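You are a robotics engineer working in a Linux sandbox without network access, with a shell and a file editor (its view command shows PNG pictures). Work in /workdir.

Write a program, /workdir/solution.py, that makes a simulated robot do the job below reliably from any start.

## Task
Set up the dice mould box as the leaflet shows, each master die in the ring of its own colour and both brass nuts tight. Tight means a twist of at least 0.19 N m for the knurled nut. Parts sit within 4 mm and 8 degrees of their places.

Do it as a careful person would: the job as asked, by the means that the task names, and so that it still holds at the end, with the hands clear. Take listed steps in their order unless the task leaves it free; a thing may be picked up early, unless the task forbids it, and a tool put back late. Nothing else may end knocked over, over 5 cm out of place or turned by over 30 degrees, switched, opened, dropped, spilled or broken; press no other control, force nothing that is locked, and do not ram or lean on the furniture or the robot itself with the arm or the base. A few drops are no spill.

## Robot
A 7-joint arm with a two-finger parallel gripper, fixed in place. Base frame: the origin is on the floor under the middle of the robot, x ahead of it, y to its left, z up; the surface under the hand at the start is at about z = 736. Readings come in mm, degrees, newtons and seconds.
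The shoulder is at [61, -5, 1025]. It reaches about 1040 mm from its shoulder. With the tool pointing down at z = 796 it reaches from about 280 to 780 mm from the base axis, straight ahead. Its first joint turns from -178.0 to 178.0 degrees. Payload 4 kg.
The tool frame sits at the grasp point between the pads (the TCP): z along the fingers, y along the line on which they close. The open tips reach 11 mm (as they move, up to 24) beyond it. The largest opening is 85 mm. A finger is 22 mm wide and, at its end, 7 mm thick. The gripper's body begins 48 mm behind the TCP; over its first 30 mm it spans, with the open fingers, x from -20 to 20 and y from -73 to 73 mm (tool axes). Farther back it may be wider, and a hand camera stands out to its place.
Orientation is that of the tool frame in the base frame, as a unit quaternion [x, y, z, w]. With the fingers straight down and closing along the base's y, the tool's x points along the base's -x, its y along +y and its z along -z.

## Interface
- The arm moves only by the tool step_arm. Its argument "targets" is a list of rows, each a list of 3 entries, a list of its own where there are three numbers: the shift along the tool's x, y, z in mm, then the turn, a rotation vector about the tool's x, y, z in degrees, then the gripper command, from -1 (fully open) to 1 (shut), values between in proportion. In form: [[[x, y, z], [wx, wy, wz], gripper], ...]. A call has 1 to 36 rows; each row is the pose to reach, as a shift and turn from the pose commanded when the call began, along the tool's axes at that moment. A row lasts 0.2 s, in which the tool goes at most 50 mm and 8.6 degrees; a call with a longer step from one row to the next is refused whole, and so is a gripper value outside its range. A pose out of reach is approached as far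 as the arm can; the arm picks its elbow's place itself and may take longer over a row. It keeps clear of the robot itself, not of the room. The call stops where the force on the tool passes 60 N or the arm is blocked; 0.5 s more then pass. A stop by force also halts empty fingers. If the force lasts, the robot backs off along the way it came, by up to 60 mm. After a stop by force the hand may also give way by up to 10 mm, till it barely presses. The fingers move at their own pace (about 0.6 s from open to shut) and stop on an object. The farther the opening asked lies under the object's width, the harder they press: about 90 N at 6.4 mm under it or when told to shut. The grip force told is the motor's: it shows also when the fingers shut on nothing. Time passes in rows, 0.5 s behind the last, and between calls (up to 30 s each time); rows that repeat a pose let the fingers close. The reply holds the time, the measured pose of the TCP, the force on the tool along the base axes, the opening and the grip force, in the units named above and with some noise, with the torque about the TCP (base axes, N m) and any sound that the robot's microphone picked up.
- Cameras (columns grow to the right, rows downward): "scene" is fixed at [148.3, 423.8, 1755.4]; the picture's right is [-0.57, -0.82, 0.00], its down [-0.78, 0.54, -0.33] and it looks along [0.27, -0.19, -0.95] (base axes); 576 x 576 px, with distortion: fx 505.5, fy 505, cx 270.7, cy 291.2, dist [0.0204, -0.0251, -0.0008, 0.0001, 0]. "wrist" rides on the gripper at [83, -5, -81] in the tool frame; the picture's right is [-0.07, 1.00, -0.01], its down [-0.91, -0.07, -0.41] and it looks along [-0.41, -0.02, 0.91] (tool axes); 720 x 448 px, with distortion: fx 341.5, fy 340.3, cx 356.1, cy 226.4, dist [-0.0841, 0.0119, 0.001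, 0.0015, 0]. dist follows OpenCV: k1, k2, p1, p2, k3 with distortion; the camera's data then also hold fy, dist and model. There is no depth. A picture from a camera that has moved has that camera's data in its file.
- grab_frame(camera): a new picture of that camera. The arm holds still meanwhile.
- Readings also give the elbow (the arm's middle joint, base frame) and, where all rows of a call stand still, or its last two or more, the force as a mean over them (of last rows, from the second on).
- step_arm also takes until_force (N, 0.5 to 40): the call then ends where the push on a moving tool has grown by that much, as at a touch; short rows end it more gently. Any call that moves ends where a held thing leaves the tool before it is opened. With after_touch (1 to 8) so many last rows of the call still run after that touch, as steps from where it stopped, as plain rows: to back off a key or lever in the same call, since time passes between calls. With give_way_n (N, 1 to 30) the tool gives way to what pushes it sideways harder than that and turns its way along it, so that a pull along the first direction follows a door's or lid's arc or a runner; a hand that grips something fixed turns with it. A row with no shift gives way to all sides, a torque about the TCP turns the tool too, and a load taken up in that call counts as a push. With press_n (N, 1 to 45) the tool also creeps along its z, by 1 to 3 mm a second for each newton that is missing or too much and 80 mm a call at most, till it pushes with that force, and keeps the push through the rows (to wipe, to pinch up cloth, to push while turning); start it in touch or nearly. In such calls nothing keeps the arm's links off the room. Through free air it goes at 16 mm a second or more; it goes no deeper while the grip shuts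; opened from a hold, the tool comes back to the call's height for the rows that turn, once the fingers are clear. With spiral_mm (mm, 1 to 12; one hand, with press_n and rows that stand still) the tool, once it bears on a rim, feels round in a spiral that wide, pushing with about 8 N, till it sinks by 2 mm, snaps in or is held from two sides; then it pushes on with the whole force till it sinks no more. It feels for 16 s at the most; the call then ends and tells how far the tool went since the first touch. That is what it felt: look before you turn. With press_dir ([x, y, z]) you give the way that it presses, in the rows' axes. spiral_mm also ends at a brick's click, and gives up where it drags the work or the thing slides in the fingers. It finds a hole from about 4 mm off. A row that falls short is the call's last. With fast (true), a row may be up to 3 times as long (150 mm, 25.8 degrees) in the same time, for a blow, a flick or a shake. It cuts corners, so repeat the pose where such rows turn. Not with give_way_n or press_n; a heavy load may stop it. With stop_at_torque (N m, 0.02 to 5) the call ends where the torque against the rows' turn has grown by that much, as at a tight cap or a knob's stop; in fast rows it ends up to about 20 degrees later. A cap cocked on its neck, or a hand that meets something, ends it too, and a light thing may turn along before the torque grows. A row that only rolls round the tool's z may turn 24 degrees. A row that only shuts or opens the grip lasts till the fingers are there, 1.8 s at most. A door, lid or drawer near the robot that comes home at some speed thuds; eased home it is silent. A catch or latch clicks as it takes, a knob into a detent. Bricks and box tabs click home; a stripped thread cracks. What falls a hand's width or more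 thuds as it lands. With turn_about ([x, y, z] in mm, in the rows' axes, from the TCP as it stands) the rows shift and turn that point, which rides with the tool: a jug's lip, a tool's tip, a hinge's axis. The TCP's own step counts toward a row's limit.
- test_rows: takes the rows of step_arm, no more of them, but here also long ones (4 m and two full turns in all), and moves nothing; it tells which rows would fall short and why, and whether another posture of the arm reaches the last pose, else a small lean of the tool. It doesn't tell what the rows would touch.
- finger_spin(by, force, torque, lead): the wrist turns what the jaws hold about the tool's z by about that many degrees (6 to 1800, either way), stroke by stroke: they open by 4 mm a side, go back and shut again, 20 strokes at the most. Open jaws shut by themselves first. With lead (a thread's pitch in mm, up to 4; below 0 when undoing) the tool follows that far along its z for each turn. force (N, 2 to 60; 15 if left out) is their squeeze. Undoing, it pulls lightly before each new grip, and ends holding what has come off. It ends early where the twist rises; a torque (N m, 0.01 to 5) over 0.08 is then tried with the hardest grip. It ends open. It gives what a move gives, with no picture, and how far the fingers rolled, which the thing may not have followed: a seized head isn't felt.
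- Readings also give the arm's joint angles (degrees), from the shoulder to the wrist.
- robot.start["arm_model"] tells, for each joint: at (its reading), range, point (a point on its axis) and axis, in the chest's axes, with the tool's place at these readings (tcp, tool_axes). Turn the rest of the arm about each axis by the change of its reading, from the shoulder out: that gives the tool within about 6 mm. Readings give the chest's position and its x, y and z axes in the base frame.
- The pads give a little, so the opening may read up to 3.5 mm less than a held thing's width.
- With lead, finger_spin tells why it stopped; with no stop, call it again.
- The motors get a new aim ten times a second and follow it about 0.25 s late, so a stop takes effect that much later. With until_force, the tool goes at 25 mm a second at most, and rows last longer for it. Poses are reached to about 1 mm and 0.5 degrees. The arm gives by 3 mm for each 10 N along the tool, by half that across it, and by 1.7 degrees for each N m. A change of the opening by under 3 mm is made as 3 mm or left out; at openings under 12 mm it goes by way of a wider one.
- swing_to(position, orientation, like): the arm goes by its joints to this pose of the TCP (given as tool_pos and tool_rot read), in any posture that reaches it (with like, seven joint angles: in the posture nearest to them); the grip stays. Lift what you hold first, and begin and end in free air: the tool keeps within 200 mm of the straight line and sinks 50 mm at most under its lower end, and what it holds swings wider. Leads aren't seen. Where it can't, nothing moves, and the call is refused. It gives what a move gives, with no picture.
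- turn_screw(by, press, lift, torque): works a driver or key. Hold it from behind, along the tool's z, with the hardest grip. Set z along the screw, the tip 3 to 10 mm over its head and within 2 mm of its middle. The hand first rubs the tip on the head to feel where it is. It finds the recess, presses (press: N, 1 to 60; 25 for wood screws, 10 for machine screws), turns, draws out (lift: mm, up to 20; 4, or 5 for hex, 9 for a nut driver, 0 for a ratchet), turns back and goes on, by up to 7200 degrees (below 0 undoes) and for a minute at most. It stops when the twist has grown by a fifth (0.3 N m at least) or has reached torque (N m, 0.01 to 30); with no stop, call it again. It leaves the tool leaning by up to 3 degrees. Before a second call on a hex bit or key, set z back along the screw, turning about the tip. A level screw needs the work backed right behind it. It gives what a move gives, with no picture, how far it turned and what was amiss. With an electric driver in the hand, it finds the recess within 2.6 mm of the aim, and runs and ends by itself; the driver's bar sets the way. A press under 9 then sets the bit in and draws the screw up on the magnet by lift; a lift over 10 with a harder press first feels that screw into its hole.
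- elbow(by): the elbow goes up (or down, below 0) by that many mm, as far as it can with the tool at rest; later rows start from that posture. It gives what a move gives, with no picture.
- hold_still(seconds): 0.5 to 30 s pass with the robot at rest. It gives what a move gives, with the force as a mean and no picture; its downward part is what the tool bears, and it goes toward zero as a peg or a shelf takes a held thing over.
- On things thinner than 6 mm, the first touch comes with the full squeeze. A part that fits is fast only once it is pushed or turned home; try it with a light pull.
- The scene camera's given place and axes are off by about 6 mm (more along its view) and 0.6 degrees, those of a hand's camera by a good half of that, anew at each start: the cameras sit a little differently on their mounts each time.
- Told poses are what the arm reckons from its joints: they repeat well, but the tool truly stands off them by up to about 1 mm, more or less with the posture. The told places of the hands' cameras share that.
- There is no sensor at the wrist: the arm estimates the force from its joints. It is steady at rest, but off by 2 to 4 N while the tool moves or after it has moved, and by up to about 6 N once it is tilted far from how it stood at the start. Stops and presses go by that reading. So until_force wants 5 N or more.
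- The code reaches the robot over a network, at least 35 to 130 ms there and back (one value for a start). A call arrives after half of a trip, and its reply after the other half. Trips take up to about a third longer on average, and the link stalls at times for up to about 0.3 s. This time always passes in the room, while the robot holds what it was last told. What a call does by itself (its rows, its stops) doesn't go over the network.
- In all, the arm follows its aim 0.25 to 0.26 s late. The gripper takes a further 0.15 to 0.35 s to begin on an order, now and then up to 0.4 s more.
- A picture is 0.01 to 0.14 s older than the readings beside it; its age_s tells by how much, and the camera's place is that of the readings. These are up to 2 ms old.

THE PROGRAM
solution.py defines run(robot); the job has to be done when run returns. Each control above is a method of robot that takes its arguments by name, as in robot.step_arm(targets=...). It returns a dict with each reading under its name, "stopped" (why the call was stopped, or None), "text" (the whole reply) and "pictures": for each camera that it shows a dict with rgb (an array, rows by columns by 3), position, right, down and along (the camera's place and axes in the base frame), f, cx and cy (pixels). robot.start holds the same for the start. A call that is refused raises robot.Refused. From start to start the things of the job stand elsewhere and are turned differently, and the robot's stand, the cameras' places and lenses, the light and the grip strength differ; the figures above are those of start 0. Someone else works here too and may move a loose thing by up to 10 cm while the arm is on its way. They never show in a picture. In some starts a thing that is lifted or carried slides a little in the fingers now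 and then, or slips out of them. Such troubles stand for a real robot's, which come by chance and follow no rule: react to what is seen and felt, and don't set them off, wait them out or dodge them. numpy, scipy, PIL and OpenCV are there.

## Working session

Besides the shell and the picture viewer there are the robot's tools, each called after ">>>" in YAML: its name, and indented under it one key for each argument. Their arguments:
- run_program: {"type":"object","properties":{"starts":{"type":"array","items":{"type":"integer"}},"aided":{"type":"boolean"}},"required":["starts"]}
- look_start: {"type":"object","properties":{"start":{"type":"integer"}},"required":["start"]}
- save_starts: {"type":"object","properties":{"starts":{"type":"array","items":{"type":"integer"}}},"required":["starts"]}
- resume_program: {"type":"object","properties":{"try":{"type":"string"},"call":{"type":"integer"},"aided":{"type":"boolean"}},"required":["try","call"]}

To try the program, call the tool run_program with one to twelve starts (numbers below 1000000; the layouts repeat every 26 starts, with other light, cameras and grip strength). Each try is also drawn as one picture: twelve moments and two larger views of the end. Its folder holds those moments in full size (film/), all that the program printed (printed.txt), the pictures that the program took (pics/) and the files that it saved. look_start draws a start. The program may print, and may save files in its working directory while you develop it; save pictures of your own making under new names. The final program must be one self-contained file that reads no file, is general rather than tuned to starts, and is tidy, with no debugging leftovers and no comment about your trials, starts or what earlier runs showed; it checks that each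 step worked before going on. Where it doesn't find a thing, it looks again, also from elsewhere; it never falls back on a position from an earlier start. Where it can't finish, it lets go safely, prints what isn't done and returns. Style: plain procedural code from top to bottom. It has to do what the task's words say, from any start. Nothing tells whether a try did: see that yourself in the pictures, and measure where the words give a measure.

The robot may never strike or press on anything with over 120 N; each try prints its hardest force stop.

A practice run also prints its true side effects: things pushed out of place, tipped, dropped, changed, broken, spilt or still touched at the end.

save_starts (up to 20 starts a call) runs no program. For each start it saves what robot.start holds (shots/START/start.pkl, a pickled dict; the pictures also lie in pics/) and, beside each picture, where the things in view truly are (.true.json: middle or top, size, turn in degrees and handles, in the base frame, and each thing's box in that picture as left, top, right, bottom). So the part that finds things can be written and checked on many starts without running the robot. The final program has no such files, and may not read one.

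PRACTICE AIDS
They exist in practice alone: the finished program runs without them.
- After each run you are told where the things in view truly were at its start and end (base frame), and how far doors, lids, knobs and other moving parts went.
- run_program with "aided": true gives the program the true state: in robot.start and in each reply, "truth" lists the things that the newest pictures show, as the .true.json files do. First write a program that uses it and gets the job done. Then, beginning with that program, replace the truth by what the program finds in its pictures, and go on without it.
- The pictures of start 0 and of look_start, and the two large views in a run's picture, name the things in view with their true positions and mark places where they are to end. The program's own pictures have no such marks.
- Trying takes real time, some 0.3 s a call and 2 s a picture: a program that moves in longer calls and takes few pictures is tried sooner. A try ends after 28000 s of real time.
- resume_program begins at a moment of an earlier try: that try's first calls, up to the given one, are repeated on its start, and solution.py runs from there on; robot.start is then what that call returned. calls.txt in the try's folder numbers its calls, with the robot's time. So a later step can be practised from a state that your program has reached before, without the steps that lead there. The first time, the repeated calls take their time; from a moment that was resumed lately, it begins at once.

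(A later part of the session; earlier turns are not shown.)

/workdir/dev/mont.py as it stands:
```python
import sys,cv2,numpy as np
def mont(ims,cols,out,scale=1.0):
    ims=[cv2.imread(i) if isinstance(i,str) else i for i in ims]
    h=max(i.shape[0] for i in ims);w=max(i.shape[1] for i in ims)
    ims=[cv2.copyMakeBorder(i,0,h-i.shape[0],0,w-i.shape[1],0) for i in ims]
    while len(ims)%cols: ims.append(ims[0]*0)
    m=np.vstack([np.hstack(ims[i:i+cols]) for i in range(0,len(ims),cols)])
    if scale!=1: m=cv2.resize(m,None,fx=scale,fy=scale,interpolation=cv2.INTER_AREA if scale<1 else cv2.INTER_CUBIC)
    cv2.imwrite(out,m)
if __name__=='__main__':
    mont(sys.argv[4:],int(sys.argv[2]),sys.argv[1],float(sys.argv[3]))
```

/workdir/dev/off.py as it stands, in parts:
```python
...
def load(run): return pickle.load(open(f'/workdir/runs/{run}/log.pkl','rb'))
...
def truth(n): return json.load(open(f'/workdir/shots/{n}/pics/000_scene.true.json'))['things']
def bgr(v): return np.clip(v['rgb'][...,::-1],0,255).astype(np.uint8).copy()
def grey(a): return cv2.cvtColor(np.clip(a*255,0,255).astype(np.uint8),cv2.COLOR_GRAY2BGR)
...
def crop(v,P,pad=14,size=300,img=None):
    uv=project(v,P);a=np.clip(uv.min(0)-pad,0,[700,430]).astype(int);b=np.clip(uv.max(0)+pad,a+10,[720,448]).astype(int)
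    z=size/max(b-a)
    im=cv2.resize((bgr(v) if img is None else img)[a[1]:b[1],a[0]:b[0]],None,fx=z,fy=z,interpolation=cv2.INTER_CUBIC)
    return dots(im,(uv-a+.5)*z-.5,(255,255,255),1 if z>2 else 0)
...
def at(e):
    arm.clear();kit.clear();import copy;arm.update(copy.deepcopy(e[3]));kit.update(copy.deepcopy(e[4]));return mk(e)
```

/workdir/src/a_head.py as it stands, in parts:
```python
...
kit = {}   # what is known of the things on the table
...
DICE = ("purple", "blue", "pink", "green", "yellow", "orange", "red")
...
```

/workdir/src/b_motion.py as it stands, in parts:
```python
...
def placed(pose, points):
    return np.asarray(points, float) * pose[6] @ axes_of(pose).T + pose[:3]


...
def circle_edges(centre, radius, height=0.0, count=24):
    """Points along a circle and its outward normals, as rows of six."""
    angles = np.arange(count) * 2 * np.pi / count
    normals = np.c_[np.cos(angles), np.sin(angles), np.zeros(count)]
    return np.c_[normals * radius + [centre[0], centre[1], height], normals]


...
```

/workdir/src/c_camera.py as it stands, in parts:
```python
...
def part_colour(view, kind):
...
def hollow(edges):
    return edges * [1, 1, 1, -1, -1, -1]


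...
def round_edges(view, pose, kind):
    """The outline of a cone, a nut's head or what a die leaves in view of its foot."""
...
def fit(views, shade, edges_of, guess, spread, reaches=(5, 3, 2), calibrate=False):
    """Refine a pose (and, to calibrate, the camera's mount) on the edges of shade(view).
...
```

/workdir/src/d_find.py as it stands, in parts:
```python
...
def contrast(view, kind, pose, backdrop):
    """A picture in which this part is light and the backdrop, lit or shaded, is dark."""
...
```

```bash
cd /workdir && cat src/e_plan.py src/f_handle.py src/g_nuts.py src/z_run.py
```

```text
# ---------------------------------------------------------------- choosing a grip

def obstacles(but=None):
    """Points on everything that stands on the table, but one part."""
    clouds = [placed(kit["plate"], block((*-PLATE, 0), (*PLATE, 0)))]
    clouds += [placed(kit["plate"], block((x - 2.5, -2.5, 0), (x + 2.5, 2.5, STUD_HEIGHT), (5, 5, 5))) for x, _ in STUDS]
    clouds += [placed(kit["rack"], block((*-RACK, 0), (*RACK, 0)))] if "rack" in kit else []
    clouds += [body(part["kind"], part["pose"]) for part in kit["loose"] if part is not but]
    clouds += [body(part["kind"], on_plate(part["place"])) for part in kit["fitted"]]
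    return np.vstack(clouds)


def awkwardness(position, axes, opening, points):
    """How near the open hand comes to the table or these points, and how far its wrist is turned; infinite if it won't do."""
    if posture(position, axes) is None:
        return np.inf
    boxes = hand_boxes(opening)
    middles, halves = boxes.mean(axis=1), (boxes[:, 1] - boxes[:, 0]) / 2
    bottoms = position[2] + middles @ axes[2] - halves @ abs(axes[2])
    near = points[(points[:, 2] > bottoms.min() - 0.5) & (np.linalg.norm(points - position, axis=1) < 220)]
    local = (near - position) @ axes
    gap = np.linalg.norm(np.maximum(abs(local[:, None] - middles) - halves, 0), axis=2).min(initial=bottoms[4:].min() - kit["table"])
    return np.inf if gap < 1 else max(8 - gap, 0) ** 2 / 2 + abs(wrap(azimuth(axes[:, 1]) + 90 - bearing(position))) / 60


def pad_place(part, handle, axes, upward, pad_height):
    """The tool position at which the pads cover most of the handle, and that cover (0 to 1).

    The pads stay clear of what the part rests on, and pad_height above its lowest point once upward points up.
    """
    points = body(part["kind"], part["pose"])
    line = placed(part["pose"], np.linspace(*handle, 15))
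    offsets = block((-12, 0, -12), (12, 0, 12), (1, 1, 0.5))
    tips = line.mean(axis=0) + offsets @ axes.T
    local = (line - tips[:, None]) @ axes
    cover = np.clip(np.minimum(11 - abs(local[..., 0]), -local[..., 2]), 0, 3).mean(axis=1) / 3 - 0.003 * abs(offsets[:, 0])
    for normal, least in ((UP, 1.6), (upward, pad_height)):
        cover[tips @ normal - 11 * abs(axes[:, 0] @ normal) < (points @ normal).min() + least] = 0
    return tips[cover.argmax()] - tip_reach(width_of(part)) * axes[:, 2], cover.max()


def width_of(part):
    return WIDTHS[shape_of(part["kind"])] * kit["scale"]


def approaches(part):
    """The headings from which the jaws can take a part, each with the angle by which it leans back toward the wrist."""
    axis = axes_of(part["pose"])[:, 2]
    if shape_of(part["kind"]) not in PROFILES:
        return [(part["pose"][5] + side, 0) for side in (0, 180)]
    if abs(axis[2]) > 0.95:
        return [(bearing(part["pose"]) + side, 0 if axis[2] > 0 else 90) for side in range(-150, 151, 15)]
    lean = np.degrees(np.arccos(axis[2]))
    return [(azimuth(axis) + 180, lean), (azimuth(axis), -lean)]


def plan(part, goals, pad_height, tilts, stand_up=True):
    """The best way to take a part and to bring it to one of the goals; None if there is none.

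    A goal is the point that the part is to rest on and the heading of the hand there.
    """
    points, width, pose = obstacles(part), width_of(part), part["pose"]
    grips = []
    for heading, lean in approaches(part):
        for tilt in tilts:
            axes, last_tilt = hand(heading, tilt), tilt - lean * stand_up
            upward = axes @ hand(0, last_tilt)[2]
            for handle in HANDLES[shape_of(part["kind"])] if -40 < last_tilt < 70 else []:
                position, cover = pad_place(part, handle, axes, upward, pad_height)
                cost = abs(tilt) / 8 + abs(handle[0][0]) / 10 + 1 / max(cover, 1e-3)
                cost += max(awkwardness(position - back * axes[:, 2], axes, width + 11, points) for back in (0, 50))
                if cost < 60:
                    grips.append(dict(cost=cost, position=position, axes=axes, last_tilt=last_tilt,
                                      rise=pose[:3] @ upward - (body(part["kind"], pose) @ upward).min()))
    best = dict(cost=np.inf)
    for grip in sorted(grips, key=lambda grip: grip["cost"])[:12]:
        origin = (pose[:3] - grip["position"]) @ grip["axes"]
        for point, heading in goals if grip["cost"] + 2 < best["cost"] else []:
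            axes = hand(heading, grip["last_tilt"])
            cost = grip["cost"] + awkwardness(point + UP * grip["rise"] - axes @ origin, axes, width + 7, points)
            if cost < best["cost"] - 0.01:
                best = dict(grip, cost=cost, point=point, heading=heading)
    say('# plan', part["kind"], len(grips), *[np.round(v, 1) for k, v in best.items() if k in ('cost', 'last_tilt', 'point', 'heading')], ht(best['axes']) if 'axes' in best else '')
    return best if "point" in best else None


def free_spots(part):
    """Goals on clear patches of the mat near a part."""
    room = cKDTree(obstacles(part)[:, :2]).query(kit["mat"][:, :2])[0]
    merit = np.minimum(room, 65) - 0.08 * np.linalg.norm(kit["mat"] - part["pose"][:3], axis=1)
    goals = []
    for _ in range(4):
        point = kit["mat"][merit.argmax()]
        merit[np.linalg.norm(kit["mat"] - point, axis=1) < 70] = -np.inf
        goals += [(point, bearing(point) + side) for side in (0, -30, 30, -60, 60, -100, 100, -150, 150)]
    return goals


# ---------------------------------------------------------------- taking and fitting parts

def forget(part):
    kit["loose"] = [other for other in kit["loose"] if other is not part]


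def choose(robot, kind):
    """A loose part of this kind whose pose is known."""
    while kit["doubtful"]:
        view = look_at(robot, np.r_[kit["doubtful"].pop()[:2], kit["table"]], 380)
        note_parts([view], False)
    if all(part["kind"] != kind for part in kit["loose"]):
        survey(robot)
    for part in sorted((part for part in kit["loose"] if part["kind"] == kind), key=lambda part: -part["fitness"]):
        pose = part["pose"] if part["examined"] else examine(robot, part)
        if pose is not None:
            part.update(pose=pose, examined=True)
            return part
        forget(part)
    raise Setback("it was not found")


def pose_seen(view, part):
    """The pose of a part by the last picture before it is taken; None if it has gone."""
    if part["kind"] in WALLS:
        rack, share = fit([view], warmth, rack_edges, kit["rack"], [1, 1, 0.3, 0, 0, 0.3, 0], (4, 2))
        say('# rack', rack - kit["rack"], share)
        slot = (part["pose"][:3] - kit["rack"][:3]) @ axes_of(kit["rack"]) / kit["scale"]
        return np.r_[placed(rack, slot), rack[3:]] if share > 0.5 else part["pose"]
    if part["kind"] == "frame":
        pose, share = fit([view], warmth, frame_edges, part["pose"], [3, 3, 0.3, 0, 0, 2, 0], (7, 4, 2))
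        say('# frame', pose - part["pose"], share)
        return pose if share > 0.6 else None
    return locate([view], part["kind"], [part["pose"]], 18)


def take(robot, part, grip):
    """Look at the part from close by, grip it and lift it."""
    position, axes, width = grip["position"], grip["axes"], width_of(part)
    set_jaws(robot, width + 11)
    travel(robot, position - 50 * axes[:, 2], axes)
    pose = pose_seen(snapshot(robot), part)
    if pose is None:
        forget(part)
        kit["doubtful"].append(part["pose"][:3])
        raise Setback("it is not where it was seen")
    swivel = turn([0, 0, wrap(pose[5] - part["pose"][5], 180)])
    position, axes = pose[:3] + swivel @ (position - part["pose"][:3]), swivel @ axes
    position[2], part["pose"] = grip["position"][2], pose
    if np.linalg.norm(position - grip["position"]) > 3 and awkwardness(position, axes, width + 11, obstacles(part)) > grip["cost"] + 10:
        raise Setback("it has to be taken from another side")
    if glide(robot, position - 36 * axes[:, 2], axes) and glide(robot, position, pace=5, until_force=9):
        gripped = set_jaws(robot, width - 6)
        if abs(gripped - width) < 3 and arm["reading"]["grip_force"] > 15:
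            position, axes = tool_pose()
            arm["held"] = dict(part=part, width=gripped, home=axes, axes=(swivel @ grip["axes"]).T @ axes_of(pose), origin=(pose[:3] - position) @ axes)
            arm["held"]["origin"][1] = (pose[:3] - arm["aim"][0]) @ arm["aim"][1][:, 1]
    forget(part)
    if not arm["held"]:
        kit["doubtful"].append(pose[:3])
        raise Setback("the fingers did not get hold of it")
    snapshot(robot)  #DBG
    glide(robot, arm["aim"][0] + UP * 20, pace=7)


def tool_for(point, heading, grip):
    """The tool pose that brings the held part to rest on a point."""
    axes = hand(heading, grip["last_tilt"])
    if shape_of(arm["held"]["part"]["kind"]) not in PROFILES:
        facing = 0 if arm["held"]["axes"][0, 0] > 0 else 180
        axes = turn([0, 0, heading + facing]) @ arm["held"]["axes"].T
    return point + UP * grip["rise"] - axes @ arm["held"]["origin"], axes


def release(robot):
    """Open the fingers and draw them away."""
    width, arm["held"] = arm["held"]["width"], None
    set_jaws(robot, width + 7)
    glide(robot, arm["aim"][0] + UP * 55, pace=20)


def set_down(robot, position, axes):
    """Lower the held part till it rests, at about this tool pose, and leave it there."""
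    travel(robot, position + UP * 20, axes)
    glide(robot, position - UP * 3, pace=2, until_force=5)
    part, pose = arm["held"]["part"], held_pose()
    release(robot)
    upright = axes_of(pose)[2, 2] > 0.95
    if upright:
        pose[3:5] = 0
    pose[2] += floor_at(pose) - body(part["kind"], pose)[:, 2].min()
    kit["loose"].append(dict(part, pose=pose, fitness=9, examined=upright))


def rearrange(robot, part):
    """Stand a part up within easy reach, or else lay it so that this can be done next."""
    goals = free_spots(part)
    grip = plan(part, goals, 2.0, range(-35, 66, 5))
    if grip is None and abs(axes_of(part["pose"])[2, 2]) < 0.95:
        grip = plan(part, goals, 1.6, range(-30, 61, 10), stand_up=False)
    if grip is None:
        raise Setback("there is no room for the fingers")
    take(robot, part, grip)
    set_down(robot, *tool_for(grip["point"], grip["heading"], grip))


def check_hold(view):
    """See how the part sits in the fingers by now."""
    kind, guess = arm["held"]["part"]["kind"], held_pose()
    if kind == "frame":
        pose, share = fit([view], warmth, frame_edges, guess, [3, 3, 4, 3, 4, 1, 0], (16, 12, 8, 5, 3, 2))
        say('# hold', pose - guess, share)
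        if share < 0.5:
            raise Setback("it has slid in the fingers")
        position, axes = tool_pose()
        arm["held"].update(origin=(pose[:3] - position) @ axes, axes=axes.T @ axes_of(pose))
    elif kind not in WALLS:
        pose, share = fit([view], lambda view: contrast(view, kind, guess, np.ones(3)),
                          lambda view, pose: round_edges(view, pose, kind), guess, [0.2, 0.2, 3, 0, 0, 0, 0], (8, 4, 2))
        say('# hold', (pose - guess)[:3], round(share, 2))


def push_home(robot, position, depth):
    """Lower the held part to the tool position at which it is home, feeling for the opening if it meets the rim."""
    for _ in range(3):
        glide(robot, position + UP * min(depth + 4, arm["aim"][0][2] - position[2]), pace=4, until_force=7) and \
            glide(robot, position - UP * 4, pace=1.2, until_force=7)
        short = tool_pose()[0][2] - position[2]
        say('# short', round(short, 1), (tool_pose()[0] - position)[:2])
        if short < 1.8:
            return
        options = dict(spiral_mm=3) if short > depth - 2.5 else {}
        step(robot, np.zeros((6, 2, 3)), press_n=16, **options)
        arm["aim"] = tool_pose()
        position = np.r_[arm["aim"][0][:2], position[2]]
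        if arm["aim"][0][2] - position[2] < 1.8:
            return
    raise Setback("it did not go into its seat")


def stands_there(view, kind, place):
    """Whether a picture shows a round part in its place on the plate."""
    _, agreement = match_silhouette([view], kind, [on_plate(place)], 3)
    say('# stands %.2f' % agreement)
    return agreement > 0.1


def fit_part(robot, kind, place):
    """One attempt to bring a part of this kind to its place, [x, y, z, yaw]; False if it was only made ready for that."""
    part, shape = choose(robot, kind), shape_of(kind)
    seat = np.add(place, [0, 0, np.vstack(pieces(kind))[:, 2].min(), 0])
    sides = range(0, 360, 15) if shape in PROFILES else (0, 180)
    if kind == "nut":
        sides = azimuth(place) + np.array([0, -45, 45])
    goals = [(on_plate(seat)[:3], on_plate(seat)[5] + side) for side in sides]
    upright = axes_of(part["pose"])[2, 2] > 0.95
    grip = upright and plan(part, goals, PAD_HEIGHTS[shape] * kit["scale"], (0,) if shape in PROFILES else range(0, 46, 5))
    if not grip and shape not in PROFILES:
        raise Setback("it is out of reach")
    if not grip:
        rearrange(robot, part)
        return False
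    side = grip["heading"] - kit["plate"][5]
    take(robot, part, grip)
    depth = SEAT_DEPTHS[shape] * kit["scale"]
    hover = UP * (16 + (WALL_HEIGHT * kit["scale"] if kind == "short wall" else depth))
    for _ in range(3):
        position, axes = tool_for(on_plate(seat)[:3], kit["plate"][5] + side, grip)
        travel(robot, position + UP * 70, axes)
        glide(robot, position + hover, pace=5, until_force=9)
        view = snapshot(robot)
        check_hold(view)
        if track_plate(view, kit["plate"]):
            break
        find_plate_again(robot)
    else:
        raise Setback("the plate could not be made out")
    position, axes = tool_for(on_plate(seat)[:3], kit["plate"][5] + side, grip)
    glide(robot, position + hover - UP * 4, axes)
    push_home(robot, position, depth)
    release(robot)
    kit["fitted"].append(dict(kind=kind, place=place))
    view = snapshot(robot)
    track_plate(view, kit["plate"])
    if shape in PROFILES and not stands_there(view, kind, place) and \
            not stands_there(look_at(robot, on_plate(place)[:3], 260, 50), kind, place):
        kit["fitted"].pop()
        kit["doubtful"].append(position)
        raise Setback("it does not stand in its place")
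    return True


def let_go(robot):
    """Free the hand after a setback: a held part is put down in a safe place."""
    if not arm["held"]:
        set_jaws(robot, max(arm["opening"], arm["reading"]["gripper_width"] + 4))
    glide(robot, arm["aim"][0] + UP * 20, pace=7)
    if arm["held"]:
        part = arm["held"]["part"]
        if shape_of(part["kind"]) in PROFILES:
            point, heading = free_spots(part)[0]
            axes = turn([0, 0, heading - azimuth(arm["aim"][1][:, 1]) - 90]) @ arm["aim"][1]
            point = point + UP * (held_pose()[2] - body(part["kind"], held_pose())[:, 2].min())
        else:
            point, axes = part["pose"][:3], arm["held"]["home"]
        set_down(robot, point - axes @ arm["held"]["origin"], axes)


def persist(robot, name, action, *arguments):
    """Repeat an action till it tells of success, freeing the hand after each setback."""
    for _ in range(10):
        try:
            if action(robot, *arguments) is not False:
                return
        except (Setback, robot.Refused) as setback:
            print(f"{name}: {setback}")
            say('# SETBACK', name, setback)
            try:
                let_go(robot)
            except (Setback, robot.Refused) as another:
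                print(f"{name}: {another}")
    raise Setback(f"{name} failed again and again")


# ---------------------------------------------------------------- the nuts

def reach_nut(robot, stud, turned):
    """Put the open fingers round the nut on a stud, with the wrist wound back for a full stroke."""
    height = STUD_HEIGHT - SEAT_DEPTHS["nut"] + PAD_HEIGHTS["nut"] - turned / 360
    place = [*stud, max(height, FRAME_HEIGHT + PAD_HEIGHTS["nut"]), 0]
    width = WIDTHS["nut"] * kit["scale"]
    if not track_plate(look_at(robot, on_plate([*1.1 * stud, 0, 0])[:3], 300), kit["plate"]):
        find_plate_again(robot)
    position = on_plate(place)[:3] + UP * tip_reach(width)
    set_jaws(robot, width + 11)
    travel(robot, position + UP * 25, hand(bearing(position) + STROKE / 2))
    if not glide(robot, position, pace=4, until_force=9):
        raise Setback("the fingers met something on their way to the nut")


def grip_nut(robot):
    if abs(set_jaws(robot, 0) - WIDTHS["nut"] * kit["scale"]) > 4:
        raise Setback("the nut is not between the fingers")


def open_round_nut(robot):
    set_jaws(robot, WIDTHS["nut"] * kit["scale"] + 9)


def stroke_left():
    position, axes = arm["aim"]
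    return wrap(azimuth(axes[:, 0]) - bearing(position)) + STROKE / 2


def wind_back(robot):
    open_round_nut(robot)
    roll(robot, stroke_left() - STROKE)
    grip_nut(robot)


def run_down(robot, nut, angle):
    """Spin a nut that is still clear of the frame till it has been turned by this angle in all."""
    while nut["turned"] < angle - 5:
        if stroke_left() < 30:
            wind_back(robot)
        stroke = min(stroke_left(), angle - nut["turned"])
        before = stroke_left()
        free = roll(robot, stroke, stroke / 360, stop_at_torque=0.35)
        nut["turned"] += before - stroke_left()
        if not free:
            return


def tighten(robot, nut):
    """Turn a nut slowly till it bears the twist, bearing down on it so that the plate does not turn along."""
    while nut["turned"] < 3600:
        if stroke_left() < 50:
            wind_back(robot)
        before = stroke_left()
        roll(robot, 0, 7)
        if roll(robot, before - 20, before / 360, pace=8, stop_at_torque=0.28):
            roll(robot, 0, -7)
        else:
            roll(robot, 0, 7)
            twists = []
            while len(twists) < 8 and stroke_left() > 0 and min(twists[-2:] + [0] * (len(twists) < 2)) < TIGHT:
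                roll(robot, 2.5)
                twists.append(arm["reading"]["torque"][2])
            say('# twists', twists, nut["turned"] + before - stroke_left())
            glide(robot, *tool_pose())
            if min(twists[-2:]) >= TIGHT:
                nut["turned"] += before - stroke_left()
                return
        nut["turned"] += before - stroke_left()
    raise Setback("the nut does not come tight")


def work_nut(robot, nut, free_angle, tight, ease_for=None):
    """Run a nut down to free_angle and, if asked, tighten it.

    A stud stands outside the wall, so its nut levers the far end of the frame up against the other nut.
    With ease_for, that other nut, it is then eased again by as much as lets the frame lie flat.
    """
    reach_nut(robot, nut["stud"], nut["turned"])
    grip_nut(robot)
    run_down(robot, nut, free_angle)
    if tight:
        tighten(robot, nut)
    if ease_for:
        angle = 60 + 0.1 * (nut["turned"] - ease_for["turned"])
        if stroke_left() + angle > STROKE:
            open_round_nut(robot)
            roll(robot, stroke_left())
            grip_nut(robot)
        roll(robot, -angle, -angle / 360)
        nut["turned"] -= angle
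    open_round_nut(robot)
    snapshot(robot)  #DBG
    glide(robot, arm["aim"][0] + UP * 55, pace=20)


# ---------------------------------------------------------------- the job

def steps():
    """The leaflet's steps in their order, as name, action and arguments."""
    first, second = (dict(stud=stud, turned=0.0) for stud in STUDS)
    places = [(colour, [*SOCKETS[kit["rings"].index(colour)], -SEAT_DEPTHS["die"], 0]) for colour in DICE]
    places += [("cone", [*hole, -SEAT_DEPTHS["cone"], 0]) for hole in CONE_HOLES]
    places += [("long wall", [0, side * GROOVE[1], -SEAT_DEPTHS["long wall"], 0]) for side in (1, -1)]
    places += [("short wall", [side * GROOVE[0], 0, -SEAT_DEPTHS["short wall"], 90]) for side in (1, -1)]
    places += [("frame", [0, 0, FRAME_HEIGHT, 0])]
    places += [("nut", [*stud, STUD_HEIGHT - SEAT_DEPTHS["nut"], 0]) for stud in STUDS]
    return [(f"fitting the {kind} die" if kind in DICE else f"fitting a {kind}", fit_part, kind, place) for kind, place in places] + [
        ("running the first nut down", work_nut, first, 5 * STROKE, False),
        ("running the second nut down", work_nut, second, 6 * STROKE, True, first),
        ("tightening the first nut", work_nut, first, 6 * STROKE, True),
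        ("tightening the second nut", work_nut, second, 0, True),
        ("checking the first nut", work_nut, first, 0, True)]


def run(robot):
    learn_arm(robot.start)
    scene = robot.start["pictures"]["scene"]
    table = 740.0
    middle = scene["position"] + np.array(scene["along"]) * (table - scene["position"][2]) / scene["along"][2]
    kit.clear()
    kit.update(table=table, middle=middle, scale=1.0, loose=[], fitted=[], doubtful=[], surveys=0)
    to_do = [("finding the kit", survey)]
    try:
        persist(robot, *to_do[0])
        say('# kit', kit['plate'], arm['mount_error'], kit['rings'], *['\n#  %s %s %.2f' % (p['kind'], p['pose'][:2], p['fitness']) for p in kit['loose']])
        to_do = steps()
        while to_do:
            say('## ', to_do[0][0], arm['reading']['clock'])
            persist(robot, *to_do[0])
            to_do.pop(0)
        look_at(robot, kit["plate"][:3], 330)
        print("The mould box is set up and both nuts are tight.")
    except Setback as setback:
        print(f"Stopped: {setback}. Not done: " + ", ".join(item[0] for item in to_do))
```

```bash
cd /workdir && cat dev/mk.sh dev/dbg.py dev/res.py dev/off.py dev/pics.py dev/sum.py dev/ed.py; grep -n "locate nut" runs/018_start3/trace.txt | head -12; grep -n "## nut\|## frame" runs/018_start3/trace.txt; ls runs
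```

```text
cd /workdir; cat src/[a-y]_*.py $1 dev/dbg.py > solution.py; python3 -m py_compile solution.py


# ---- development wrapper: logs calls and pictures
import pickle,time,traceback
np.set_printoptions(precision=2,suppress=True,linewidth=170)
LOG=[];OUT=[]
def say(*a): OUT.append(' '.join(str(x) for x in a))
def ht(R): return np.degrees([np.arctan2(R[0,1],-R[1,1]),np.arctan2(R[2,0],-R[2,2]),R[2,1]])
class Spy:
    def __init__(s,r): s.r=r;s.start=r.start;s.Refused=r.Refused;s.n=0
    def __getattr__(s,name):
        def call(**k):
            r=getattr(s.r,name)(**k);s.n+=1
            st='/'.join(f.name for f in traceback.extract_stack()[:-1] if f.name in globals() and f.name not in('run','main','step','swing','snapshot','job','persist','fit_part','glide','travel'))
            if name=='grab_frame':
                import copy
                LOG.append((st,r,arm['reading'],copy.deepcopy({a:b for a,b in arm.items() if a!='reading'}),copy.deepcopy(kit),s.n));say(s.n,'PIC',len(LOG)-1,st)
            elif 'tool_pos' in r:
                R=Rotation.from_quat(r['tool_rot']).as_matrix()
                extra=[l for l in r['text'].split('\n') if l.split(':')[0] not in ('clock','tool_pos','tool_rot','force','torque','gripper_width','grip_force','joint angles','elbow','chest position','chest axes','truth','mean force') and not l.startswith('joints allow')]
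                say(s.n,name[:5],st,{a:b for a,b in k.items() if a not in('targets','position','orientation','like')} or '','t',r['clock'],'p',*r['tool_pos'],'h',*ht(R).round(1),'F',*r['force'],'T',*r['torque'],'w',r['gripper_width'],r['grip_force'],*extra)
            return r
        return call
job=run
def run(robot):
    t=time.time()
    try: job(Spy(robot))
    finally:
        pickle.dump(LOG,open('log.pkl','wb'));open('trace.txt','w').write('\n'.join(OUT)+'\n');print('real',round(time.time()-t))
# usage: res.py run pic file  -> solution.py with the state of that picture embedded; call restore(robot) first
import sys,pickle,base64,subprocess
L=pickle.load(open(f'/workdir/runs/{sys.argv[1]}/log.pkl','rb'));e=L[int(sys.argv[2])]
blob=base64.b64encode(pickle.dumps((e[3],e[4]))).decode()
open('/workdir/dev/_res.py','w').write(open(sys.argv[3]).read()+f'''

def restore(robot):
    import pickle,base64
    a,k=pickle.loads(base64.b64decode({blob!r}));arm.update(a);kit.update(k)
    arm['reading']=robot.hold_still(seconds=0.5)
''')
subprocess.run(['sh','/workdir/dev/mk.sh','dev/_res.py']);print('resume at call',e[5])
# offline helpers: loads the sources, replays logged pictures
import glob,pickle,sys,json,time
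sys.path.insert(0,'/workdir/dev')
from mont import mont
for f in sorted(glob.glob('/workdir/src/[a-y]_*.py')): exec(compile(open(f).read(),f,'exec'))
np.set_printoptions(precision=2,suppress=True,linewidth=170)
class Fake:
    def __init__(s,r): s.r=r
    def grab_frame(s,camera): return s.r
def load(run): return pickle.load(open(f'/workdir/runs/{run}/log.pkl','rb'))
def mk(entry):
    arm['reading']=entry[2];return snapshot(Fake(entry[1]))
def begin(n): kit.clear();learn_arm(pickle.load(open(f'/workdir/shots/{n}/start.pkl','rb')))
def truth(n): return json.load(open(f'/workdir/shots/{n}/pics/000_scene.true.json'))['things']
def bgr(v): return np.clip(v['rgb'][...,::-1],0,255).astype(np.uint8).copy()
def grey(a): return cv2.cvtColor(np.clip(a*255,0,255).astype(np.uint8),cv2.COLOR_GRAY2BGR)
def dots(im,uv,c=(0,255,255),r=0):
    for p in np.reshape(uv,(-1,2)): cv2.circle(im,tuple(np.round(p).astype(int).tolist()),r,c,-1)
    return im
def crop(v,P,pad=14,size=300,img=None):
    uv=project(v,P);a=np.clip(uv.min(0)-pad,0,[700,430]).astype(int);b=np.clip(uv.max(0)+pad,a+10,[720,448]).astype(int)
    z=size/max(b-a)
    im=cv2.resize((bgr(v) if img is None else img)[a[1]:b[1],a[0]:b[0]],None,fx=z,fy=z,interpolation=cv2.INTER_CUBIC)
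    return dots(im,(uv-a+.5)*z-.5,(255,255,255),1 if z>2 else 0)
QUIET=[False]
def say(*a):
    if not QUIET[0]: print(*a)
def ht(R): return np.degrees([np.arctan2(R[0,1],-R[1,1]),np.arctan2(R[2,0],-R[2,2]),R[2,1]])
def at(e):
    arm.clear();kit.clear();import copy;arm.update(copy.deepcopy(e[3]));kit.update(copy.deepcopy(e[4]));return mk(e)
# pics.py run cols scale i j k ...  [crop]
from off import *
L=load(sys.argv[1]);a=sys.argv[4:];c='crop' in a
ims=[]
for i in [int(x) for x in a if x!='crop']:
    im=np.ascontiguousarray(L[i][1]['pictures']['wrist']['rgb'][...,::-1]).astype(np.uint8)
    if c: im=im[120:448,180:540].copy()
    cv2.putText(im,str(i),(4,18),0,.6,(255,255,255),2);ims.append(im)
mont(ims,int(sys.argv[2]),'/workdir/m1.png',float(sys.argv[3]))
# short report of runs: sum.py prefix [v]
import sys,glob,re,numpy as np
for d in sorted(glob.glob(f'/workdir/runs/{sys.argv[1]}*')):
    try: T=open(d+'/trace.txt').read().split('\n')
    except FileNotFoundError: continue
    print('==',d.split('/')[-1]);stp='';last=''
    def nums(l): return [float(x) for x in re.findall(r'-?\d+\.?\d*(?:e-?\d+)?',l)]
    def col(p,i): return [nums(l)[i] for l in T if l.startswith(p)] or [np.nan]
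    for l in T:
        if l.startswith('## '): stp=l[4:].replace('fitting ','')
        if l[:1].isdigit(): last=l.split()[0]
        if l.startswith(('# SETBACK','# REFUSED','# twists','# NOTE')): print(' ',last,re.sub(r' +',' ',l[2:170]))
        elif 'heard' in l or 'spiral' in l or 'press_n' in l or ('stopped' in l and 'as much as was asked' not in l and 'torque grew' not in l):
            print(' ',last,stp,l.split()[2],re.sub(r'; the commanded.*','',l[l.index(' w '):])[:140])
    print('  plate share min %.2f agree min %.2f share min %.2f stands min %.2f'%(min(col('# plate',-1)),min(col('# locate',-2)),min(col('# locate',-1)),min(col('# stands',0))),'short',*col('# short',0))
def rep(f,a,b):
    p='/workdir/src/'+f;s=open(p).read()
    assert s.count(a)==1,(s.count(a),a)
    open(p,'w').write(s.replace(a,b))
def fun(f,name,text):
    """replace a top-level function (empty text removes it)"""
    import re
    p='/workdir/src/'+f;s=open(p).read();i=s.index('\ndef '+name+'(')+1
    m=re.search(r'\n\n\n(?=\S)',s[i:]);j=i+m.end() if m else len(s)
    open(p,'w').write(s[:i]+(text.strip('\n')+('\n\n\n' if m else '\n') if text else '')+s[j:] if m or text else s[:i].rstrip('\n')+'\n')
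579:# locate nut [695.03 472.08 740.54   0.     0.     0.  ] moved [0.36 1.06] fit [-0.34 -0.34] agree 0.94 share 0.67
597:# locate nut [585.4  417.35 740.61   0.     0.     1.95] moved [0.47 0.14] fit [-0.93 -0.56] agree 0.73 share 0.48
614:# locate nut [585.77 417.58 740.81   0.     0.     0.  ] moved [-0.81 -0.82] fit [-0.81 -0.82] agree 0.86 share 0.57
620:# locate nut [585.32 417.85 740.88   0.     0.     0.  ] moved [-0.45  0.27] fit [-0.45 -0.43] agree 0.71 share 0.47
637:# locate nut [585.61 417.55 740.87   0.     0.     0.  ] moved [-0.96 -1.2 ] fit [-0.26 -0.5 ] agree 0.87 share 0.58
643:# locate nut [585.35 417.85 740.95   0.     0.     0.  ] moved [-0.26  0.3 ] fit [-0.96 -0.4 ] agree 0.72 share 0.50
660:# locate nut [585.59 417.53 740.66   0.     0.     0.  ] moved [-0.95 -1.18] fit [-0.25 -0.48] agree 0.86 share 0.61
666:# locate nut [585.65 417.73 740.75   0.     0.     0.  ] moved [0.06 0.2 ] fit [-0.64 -0.5 ] agree 0.74 share 0.45
683:# locate nut [585.72 417.7  740.86   0.     0.     0.  ] moved [-1.08 -0.92] fit [-0.38 -0.22] agree 0.86 share 0.60
689:# locate nut [585.52 417.63 740.98   0.     0.     0.  ] moved [-0.19 -0.08] fit [-0.89 -0.78] agree 0.69 share 0.47
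706:# locate nut [585.78 417.67 740.79   0.     0.     0.  ] moved [-0.96 -1.11] fit [-0.26 -0.41] agree 0.86 share 0.57
712:# locate nut [585.34 417.89 740.88   0.     0.     0.  ] moved [-0.45  0.22] fit [-0.45 -0.48] agree 0.71 share 0.47
003_start3
004_start0
005_start0
006_start0
007_start1
007_start2
008_start0
009_start0
010_start0
011_start0
012_start0
013_start0
014_start0
016_start0
016_start3
016_start6
017_start3
018_start3
```

```bash
cd /workdir && sed -n 570,625p runs/018_start3/trace.txt | cut -c1-170
```

```text
418 PIC 87 
# plate [-0.03  0.07  0.13 -0.05] 0.98
##  fitting a nut 679.3
# plan nut 0 inf 
# plan nut 98 2.9 15 [584.3 416.3 740.5] 38.5 [36.59 15.    0.  ]
419 step_ rearrange/take/set_jaws/roll  t 680.9 p 505.2 136.0 891.2 h 98.4 -0.3 -1.1 F 0.1 -2.1 -0.5 T 0.26 0.04 -0.14 w 38.4 0.0
420 swing rearrange/take  t 685.9 p 681.6 461.0 885.0 h 36.6 14.8 -0.2 F 0.8 -2.1 0.8 T 0.1 0.23 0.06 w 38.4 0.1
421 step_ rearrange/take  t 687.1 p 681.5 461.2 818.0 h 36.6 15.2 -0.1 F 0.6 -1.4 0.0 T 0.1 0.26 -0.05 w 38.4 0.0
422 PIC 88 rearrange/take
# locate nut [695.03 472.08 740.54   0.     0.     0.  ] moved [0.36 1.06] fit [-0.34 -0.34] agree 0.94 share 0.67
423 step_ rearrange/take  t 688.1 p 684.4 464.4 803.7 h 36.6 15.1 -0.1 F 0.4 -1.5 -1.1 T 0.14 0.2 -0.04 w 38.4 0.1
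424 step_ rearrange/take {'until_force': 9} t 690.4 p 691.8 469.6 768.0 h 36.6 15.1 -0.1 F -0.4 -1.8 -0.5 T 0.2 0.21 -0.03 w 38.4 0.0
425 step_ rearrange/take/set_jaws/roll  t 692.1 p 691.8 469.6 768.3 h 36.6 15.2 -0.1 F -0.4 -1.7 -0.5 T 0.19 0.24 -0.04 w 27.1 54.7
426 PIC 89 rearrange/take
427 step_ rearrange/take  t 693.4 p 692.0 469.8 789.1 h 36.6 15.2 -0.1 F 0.3 -2.5 0.3 T 0.26 0.26 -0.01 w 27.1 55.4
428 step_ rearrange/set_down  t 695.6 p 692.6 470.3 887.1 h 36.6 15.2 -0.1 F 0.1 -0.5 -1.5 T 0.0 0.12 -0.08 w 27.1 54.9
429 swing rearrange/set_down  t 698.7 p 581.6 414.5 885.9 h 38.5 14.9 -0.3 F 0.3 -2.1 -1.5 T 0.2 0.15 0.0 w 27.1 54.8
430 step_ rearrange/set_down  t 700.1 p 581.3 414.4 789.0 h 38.5 15.1 -0.1 F 0.0 -1.1 0.7 T 0.05 0.15 -0.06 w 27.1 54.4
431 step_ rearrange/set_down {'until_force': 5} t 703.2 p 581.8 414.6 768.1 h 38.5 15.2 -0.2 F 1.1 -1.5 2.3 T 0.22 0.25 0.05 w 27.1 55.2
432 step_ rearrange/set_down/release/set_jaws/roll  t 704.7 p 581.2 414.0 765.5 h 38.5 15.2 -0.2 F -0.5 -1.4 0.3 T 0.15 0.09 -0.01 w 34.0 0.1
433 step_ rearrange/set_down/release  t 706.6 p 581.2 413.6 819.6 h 38.5 15.2 -0.2 F -0.6 -0.9 -1.3 T 0.07 0.08 -0.06 w 34.0 0.0
# plan nut 21 2.0 0 [576.4  28.4 820.2] 323.3 [38.48  0.    0.  ]
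434 step_ take/set_jaws/roll  t 707.9 p 581.1 413.6 819.5 h 38.5 15.2 -0.2 F -0.5 -0.8 -1.3 T 0.05 0.09 -0.05 w 38.0 0.1
435 step_ take  t 709.1 p 581.1 413.4 885.1 h 38.5 15.0 -0.2 F 0.8 -0.6 -1.8 T 0.0 0.17 0.0 w 38.0 0.5
436 swing take  t 711.4 p 584.6 417.7 884.9 h 38.5 0.1 0.0 F 1.4 -2.5 -0.6 T 0.36 0.12 -0.06 w 38.0 0.1
437 step_ take  t 712.6 p 584.9 416.9 823.8 h 38.5 0.1 0.0 F -0.2 -2.5 1.1 T 0.39 0.01 -0.02 w 38.0 0.6
438 PIC 90 take
# locate nut [585.4  417.35 740.61   0.     0.     1.95] moved [0.47 0.14] fit [-0.93 -0.56] agree 0.73 share 0.48
# SETBACK fitting a nut it is not where it was seen
439 step_ let_go/set_jaws/roll  t 714.1 p 584.6 416.9 822.4 h 38.5 0.1 0.0 F 0.1 -2.9 1.1 T 0.44 0.06 0.02 w 42.1 0.2
440 step_ let_go  t 715.3 p 584.9 417.0 842.8 h 38.5 0.1 0.0 F -0.7 -1.4 -0.3 T 0.18 -0.04 -0.04 w 42.3 0.1
441 step_ choose/look_at  t 716.3 p 585.1 417.3 885.8 h 38.5 0.1 0.0 F 0.2 -2.4 -0.5 T 0.32 0.08 -0.07 w 42.1 0.0
442 swing choose/look_at  t 718.5 p 546.2 400.7 1099.0 h 38.5 25.3 -0.1 F 0.3 0.7 -0.7 T -0.2 0.21 -0.17 w 42.3 0.1
443 PIC 91 choose/look_at
444 swing choose/examine  t 725.6 p 488.1 444.9 885.0 h -11.6 50.0 0.2 F 0.3 -2.2 -0.4 T 0.17 0.28 -0.03 w 42.1 0.0
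445 step_ choose/examine  t 726.4 p 487.6 444.8 874.7 h -11.6 50.0 0.2 F 0.4 -1.7 -1.4 T 0.09 0.17 0.01 w 42.1 0.0
446 PIC 92 choose/examine
447 step_ choose/examine  t 727.3 p 487.5 444.8 885.4 h -11.4 49.9 0.1 F 0.7 -1.3 -2.3 T 0.02 0.14 -0.07 w 42.1 0.1
448 swing choose/examine  t 740.5 p 577.7 316.4 885.4 h 88.4 50.0 0.1 F 0.8 -0.5 -0.1 T -0.19 0.37 0.11 w 42.1 0.0
449 step_ choose/examine  t 741.3 p 578.2 316.6 875.3 h 88.4 50.0 0.1 F 0.3 -0.6 -0.7 T -0.05 0.28 0.14 w 42.1 0.1
450 PIC 93 choose/examine
451 step_ choose/examine  t 742.2 p 577.7 316.5 885.3 h 88.4 49.9 0.0 F -1.0 -1.3 0.0 T -0.11 0.17 -0.08 w 42.1 0.0
452 swing choose/examine  t 749.3 p 605.1 440.8 905.4 h 38.4 0.4 -0.2 F 0.2 -2.4 -0.7 T 0.25 0.0 -0.12 w 42.1 0.0
453 PIC 94 choose/examine
# locate nut [585.77 417.58 740.81   0.     0.     0.  ] moved [-0.81 -0.82] fit [-0.81 -0.82] agree 0.86 share 0.57
# plan nut 21 2.0 0 [576.4  28.4 820.2] 323.3 [38.46  0.    0.  ]
454 step_ take/set_jaws/roll  t 751.1 p 605.1 440.7 905.4 h 38.4 0.2 0.3 F 0.2 -2.0 -0.5 T 0.23 -0.02 -0.15 w 38.0 0.2
455 swing take  t 752.8 p 585.8 418.0 885.9 h 38.4 0.0 0.3 F -0.1 -1.9 1.0 T 0.26 0.0 -0.11 w 38.0 0.1
456 step_ take  t 754.0 p 585.6 418.0 822.8 h 38.4 -0.2 0.2 F 0.1 -1.4 0.2 T 0.17 -0.02 -0.03 w 38.0 0.1
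457 PIC 95 take
# locate nut [585.32 417.85 740.88   0.     0.     0.  ] moved [-0.45  0.27] fit [-0.45 -0.43] agree 0.71 share 0.47
# SETBACK fitting a nut it is not where it was seen
458 step_ let_go/set_jaws/roll  t 755.4 p 585.5 418.0 822.8 h 38.4 -0.2 0.2 F 0.1 -1.3 0.2 T 0.14 -0.05 -0.02 w 42.1 0.1
459 step_ let_go  t 756.6 p 585.8 417.7 842.8 h 38.4 -0.2 0.2 F 0.6 -1.7 -0.6 T 0.2 0.11 -0.04 w 42.1 0.1
460 step_ choose/look_at  t 757.5 p 585.6 417.5 885.8 h 38.4 -0.1 0.2 F 0.2 -2.5 -0.3 T 0.28 0.03 -0.12 w 42.1 0.1
461 swing choose/look_at  t 759.8 p 546.7 401.1 1099.3 h 38.4 25.0 0.1 F 0.8 -1.1 -1.3 T 0.1 0.28 0.03 w 42.1 0.1
```

```bash
cd /workdir/dev && cat > t6.py <<'E'
from off import *
L=load('018_start3');ims=[]
for i in (88,90,92,94):
    v=at(L[i]);p=[q for q in kit['loose'] if q['kind']=='nut']
    pose=np.r_[585.5,417.6,740.7,0,0,0,kit['scale']] if i>88 else np.r_[695.03,472.08,740.54,0,0,0,kit['scale']]
    P=placed(pose,round_edges(v,pose,'nut')[:,:3])
    ims+=[crop(v,P,size=340),crop(v,P,size=340,img=grey(contrast(v,'nut',pose,kit['mat_rgb'])/150+0.1))]
mont(ims,4,'/workdir/m1.png',1)
E
python3 t6.py
```

```text
(no output)
```

View /workdir/m1.png

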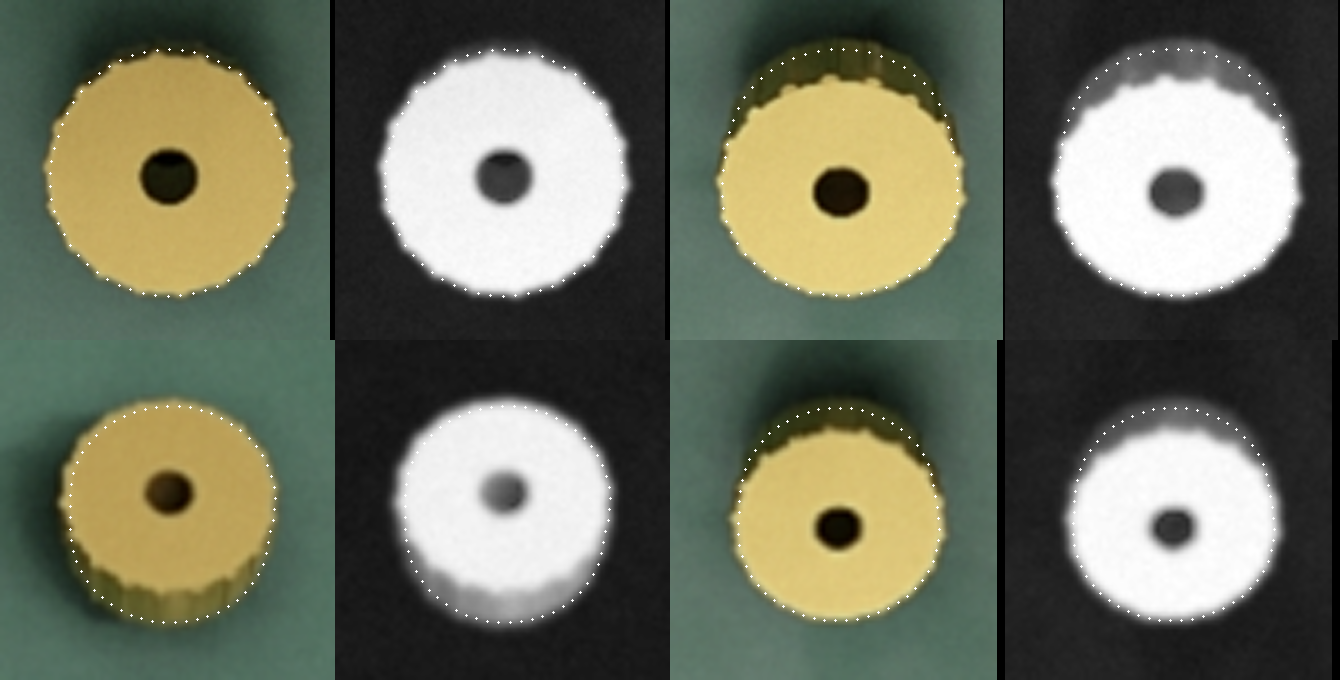

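```bash
cd /workdir/dev && cat > t6.py <<'E'
from off import *
L=load('018_start3');ims=[]
vs=[at(L[i]) for i in (90,92,93,94)]
print(kit['scale'],kit['table'],[ (t['name'],t['size'],t['centre']) for t in truth(3) if 'nut' in t['name']])
pose=np.r_[585.5,417.6,740.7,0,0,0,kit['scale']]
for name,e in (('top',circle_edges((0,0),13.4,18.5,60)),('bore',hollow(circle_edges((0,0),3.2,18.5,30)))):
    p,s=fit(vs,lambda v:v['rgb'][...,0],lambda v,p:e,pose,[2,2,2,0,0,0,.1],(6,3,2))
    print(name,p,s,'r',np.hypot(*e[0,:2])*p[6]/pose[6],'top',(p[2]+18.5*p[6]-kit['table'])/pose[6])
    for v in vs:
        q,s=fit([v],lambda v:v['rgb'][...,0],lambda v,p:e,p,[2,2,0,0,0,0,0],(6,3,2));print('  ',q[:2],s)
E
python3 t6.py; cd ..; grep "# locate\|# hold" runs/018_start3/trace.txt | head -32 | cut -c1-150
```

```text
1.0219560065085689 740.5321101242388 []
top [586.02 418.01 740.41   0.     0.     0.     1.05] 0.9919354838709677 r 13.830986668805181 top 18.97241244061638
   [586.01 417.82] 0.9117647058823529
   [585.88 418.04] 1.0
   [586.1  418.09] 1.0
   [586.08 418.12] 1.0
bore [586.03 417.98 741.89   0.     0.     0.     0.99] 1.0 r 3.0919630463445915 top 19.208631445785365
   [586.04 417.86] 1.0
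   [585.91 418.03] 1.0
   [586.11 418.07] 1.0
   [586.04 418.11] 1.0
# locate purple [327.9  110.81 740.52   0.     0.     0.  ] moved [-0.77 -1.4 ] fit [ 0.63 -0.  ] agree 0.63 share 0.92
# hold [ 0.01 -0.1   1.33] 0.83
# locate blue [552.39 325.49 740.53   0.     0.     0.  ] moved [-0.8 -1. ] fit [-0.1  0.4] agree 0.77 share 0.93
# hold [ 0.03 -0.01  0.52] 0.83
# locate pink [691.81 288.7  740.57   0.     0.     0.  ] moved [-0.33 -0.86] fit [-1.73 -0.86] agree 0.65 share 1.00
# hold [ 0.12 -0.04  0.02] 0.91
# locate green [473.53 517.67 740.52   0.     0.     0.  ] moved [-2.34 -1.86] fit [-0.94 -1.16] agree 0.70 share 1.00
# hold [-0.01 -0.04  1.22] 0.72
# locate yellow [362.27 393.59 740.52   0.     0.     0.  ] moved [-0.86 -1.05] fit [-0.16 -0.35] agree 0.76 share 0.90
# hold [0.06 0.   1.35] 0.83
# locate orange [470.33 305.77 740.52   0.     0.     0.  ] moved [-1.13 -0.4 ] fit [ 0.27 -0.4 ] agree 0.81 share 0.85
# hold [0.09 0.01 1.04] 0.86
# locate red [765.49 353.41 740.56   0.     0.     0.  ] moved [-1.02 -1.1 ] fit [-1.72 -1.1 ] agree 0.65 share 0.53
# locate red [603.97 405.56 740.53   0.     0.     9.77] moved [8.81 8.67] fit [-0.99  0.97] agree 0.35 share 0.03
# locate red [597.95 399.22 740.87   0.     0.     0.  ] moved [-0.34 -0.7 ] fit [-0.34  0.  ] agree 0.69 share 0.95
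# locate red [597.44 398.66 740.86   0.     0.     0.  ] moved [-0.52 -0.56] fit [-0.52 -0.56] agree 0.37 share 0.89
# hold [0.03 0.03 0.79] 0.89
# locate cone [397.69 481.79 740.44   0.     0.     0.  ] moved [-0.91 -0.58] fit [-0.91 -1.28] agree 0.76 share 0.93
# hold [-0.04  0.04  0.34] 0.48
# locate cone [656.05 444.77 740.46   0.     0.     0.  ] moved [-0.68 -0.01] fit [-1.38 -0.71] agree 0.77 share 0.77
# locate cone [584.45 416.92 740.44   0.     0.     1.62] moved [-0.01  0.02] fit [-1.41 -1.38] agree 0.76 share 0.84
# hold [-0.04  0.   -0.47] 0.48
# locate cone [628.63 333.39 740.44   0.     0.     0.  ] moved [-0.99 -0.25] fit [-1.69 -0.95] agree 0.77 share 0.84
# hold [-0.08  0.03  0.69] 0.5
# locate cone [393.   258.7  740.44   0.     0.     0.  ] moved [-1.11 -2.24] fit [-1.81 -1.54] agree 0.77 share 0.80
# hold [-0.02  0.05 -0.3 ] 0.46
# hold [-0.09  0.21 -0.48 -1.   -0.32 -0.06  0.  ] 0.8253968253968254
# locate nut [695.03 472.08 740.54   0.     0.     0.  ] moved [0.36 1.06] fit [-0.34 -0.34] agree 0.94 share 0.67
# locate nut [585.4  417.35 740.61   0.     0.     1.95] moved [0.47 0.14] fit [-0.93 -0.56] agree 0.73 share 0.48
# locate nut [585.77 417.58 740.81   0.     0.     0.  ] moved [-0.81 -0.82] fit [-0.81 -0.82] agree 0.86 share 0.57
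# locate nut [585.32 417.85 740.88   0.     0.     0.  ] moved [-0.45  0.27] fit [-0.45 -0.43] agree 0.71 share 0.47
# locate nut [585.61 417.55 740.87   0.     0.     0.  ] moved [-0.96 -1.2 ] fit [-0.26 -0.5 ] agree 0.87 share 0.58
```

```bash
cd /workdir && grep -n -B1 "# locate red" runs/018_start3/trace.txt | grep PIC; cd dev; cat > t6.py <<'E'
from off import *
L=load('018_start3');ims=[]
idx=[i for i,e in enumerate(L) if e[0].endswith('take') and not e[3]['held']][:9]
print(idx)
for i,k in zip(idx,DICE+('red','red')):
    v=at(L[i])
    a=bgr(v)[110:330,270:450];b=grey(part_colour(v,k))[110:330,270:450]
    ims.append(np.vstack([a,b]))
mont(ims,9,'/workdir/m1.png',1)
E
python3 t6.py
```

```text
240-165 PIC 39 rearrange/take
258-181 PIC 41 take
273-194 PIC 45 choose/examine
279-198 PIC 46 take
[15, 19, 23, 27, 31, 35, 39, 41, 46]
```

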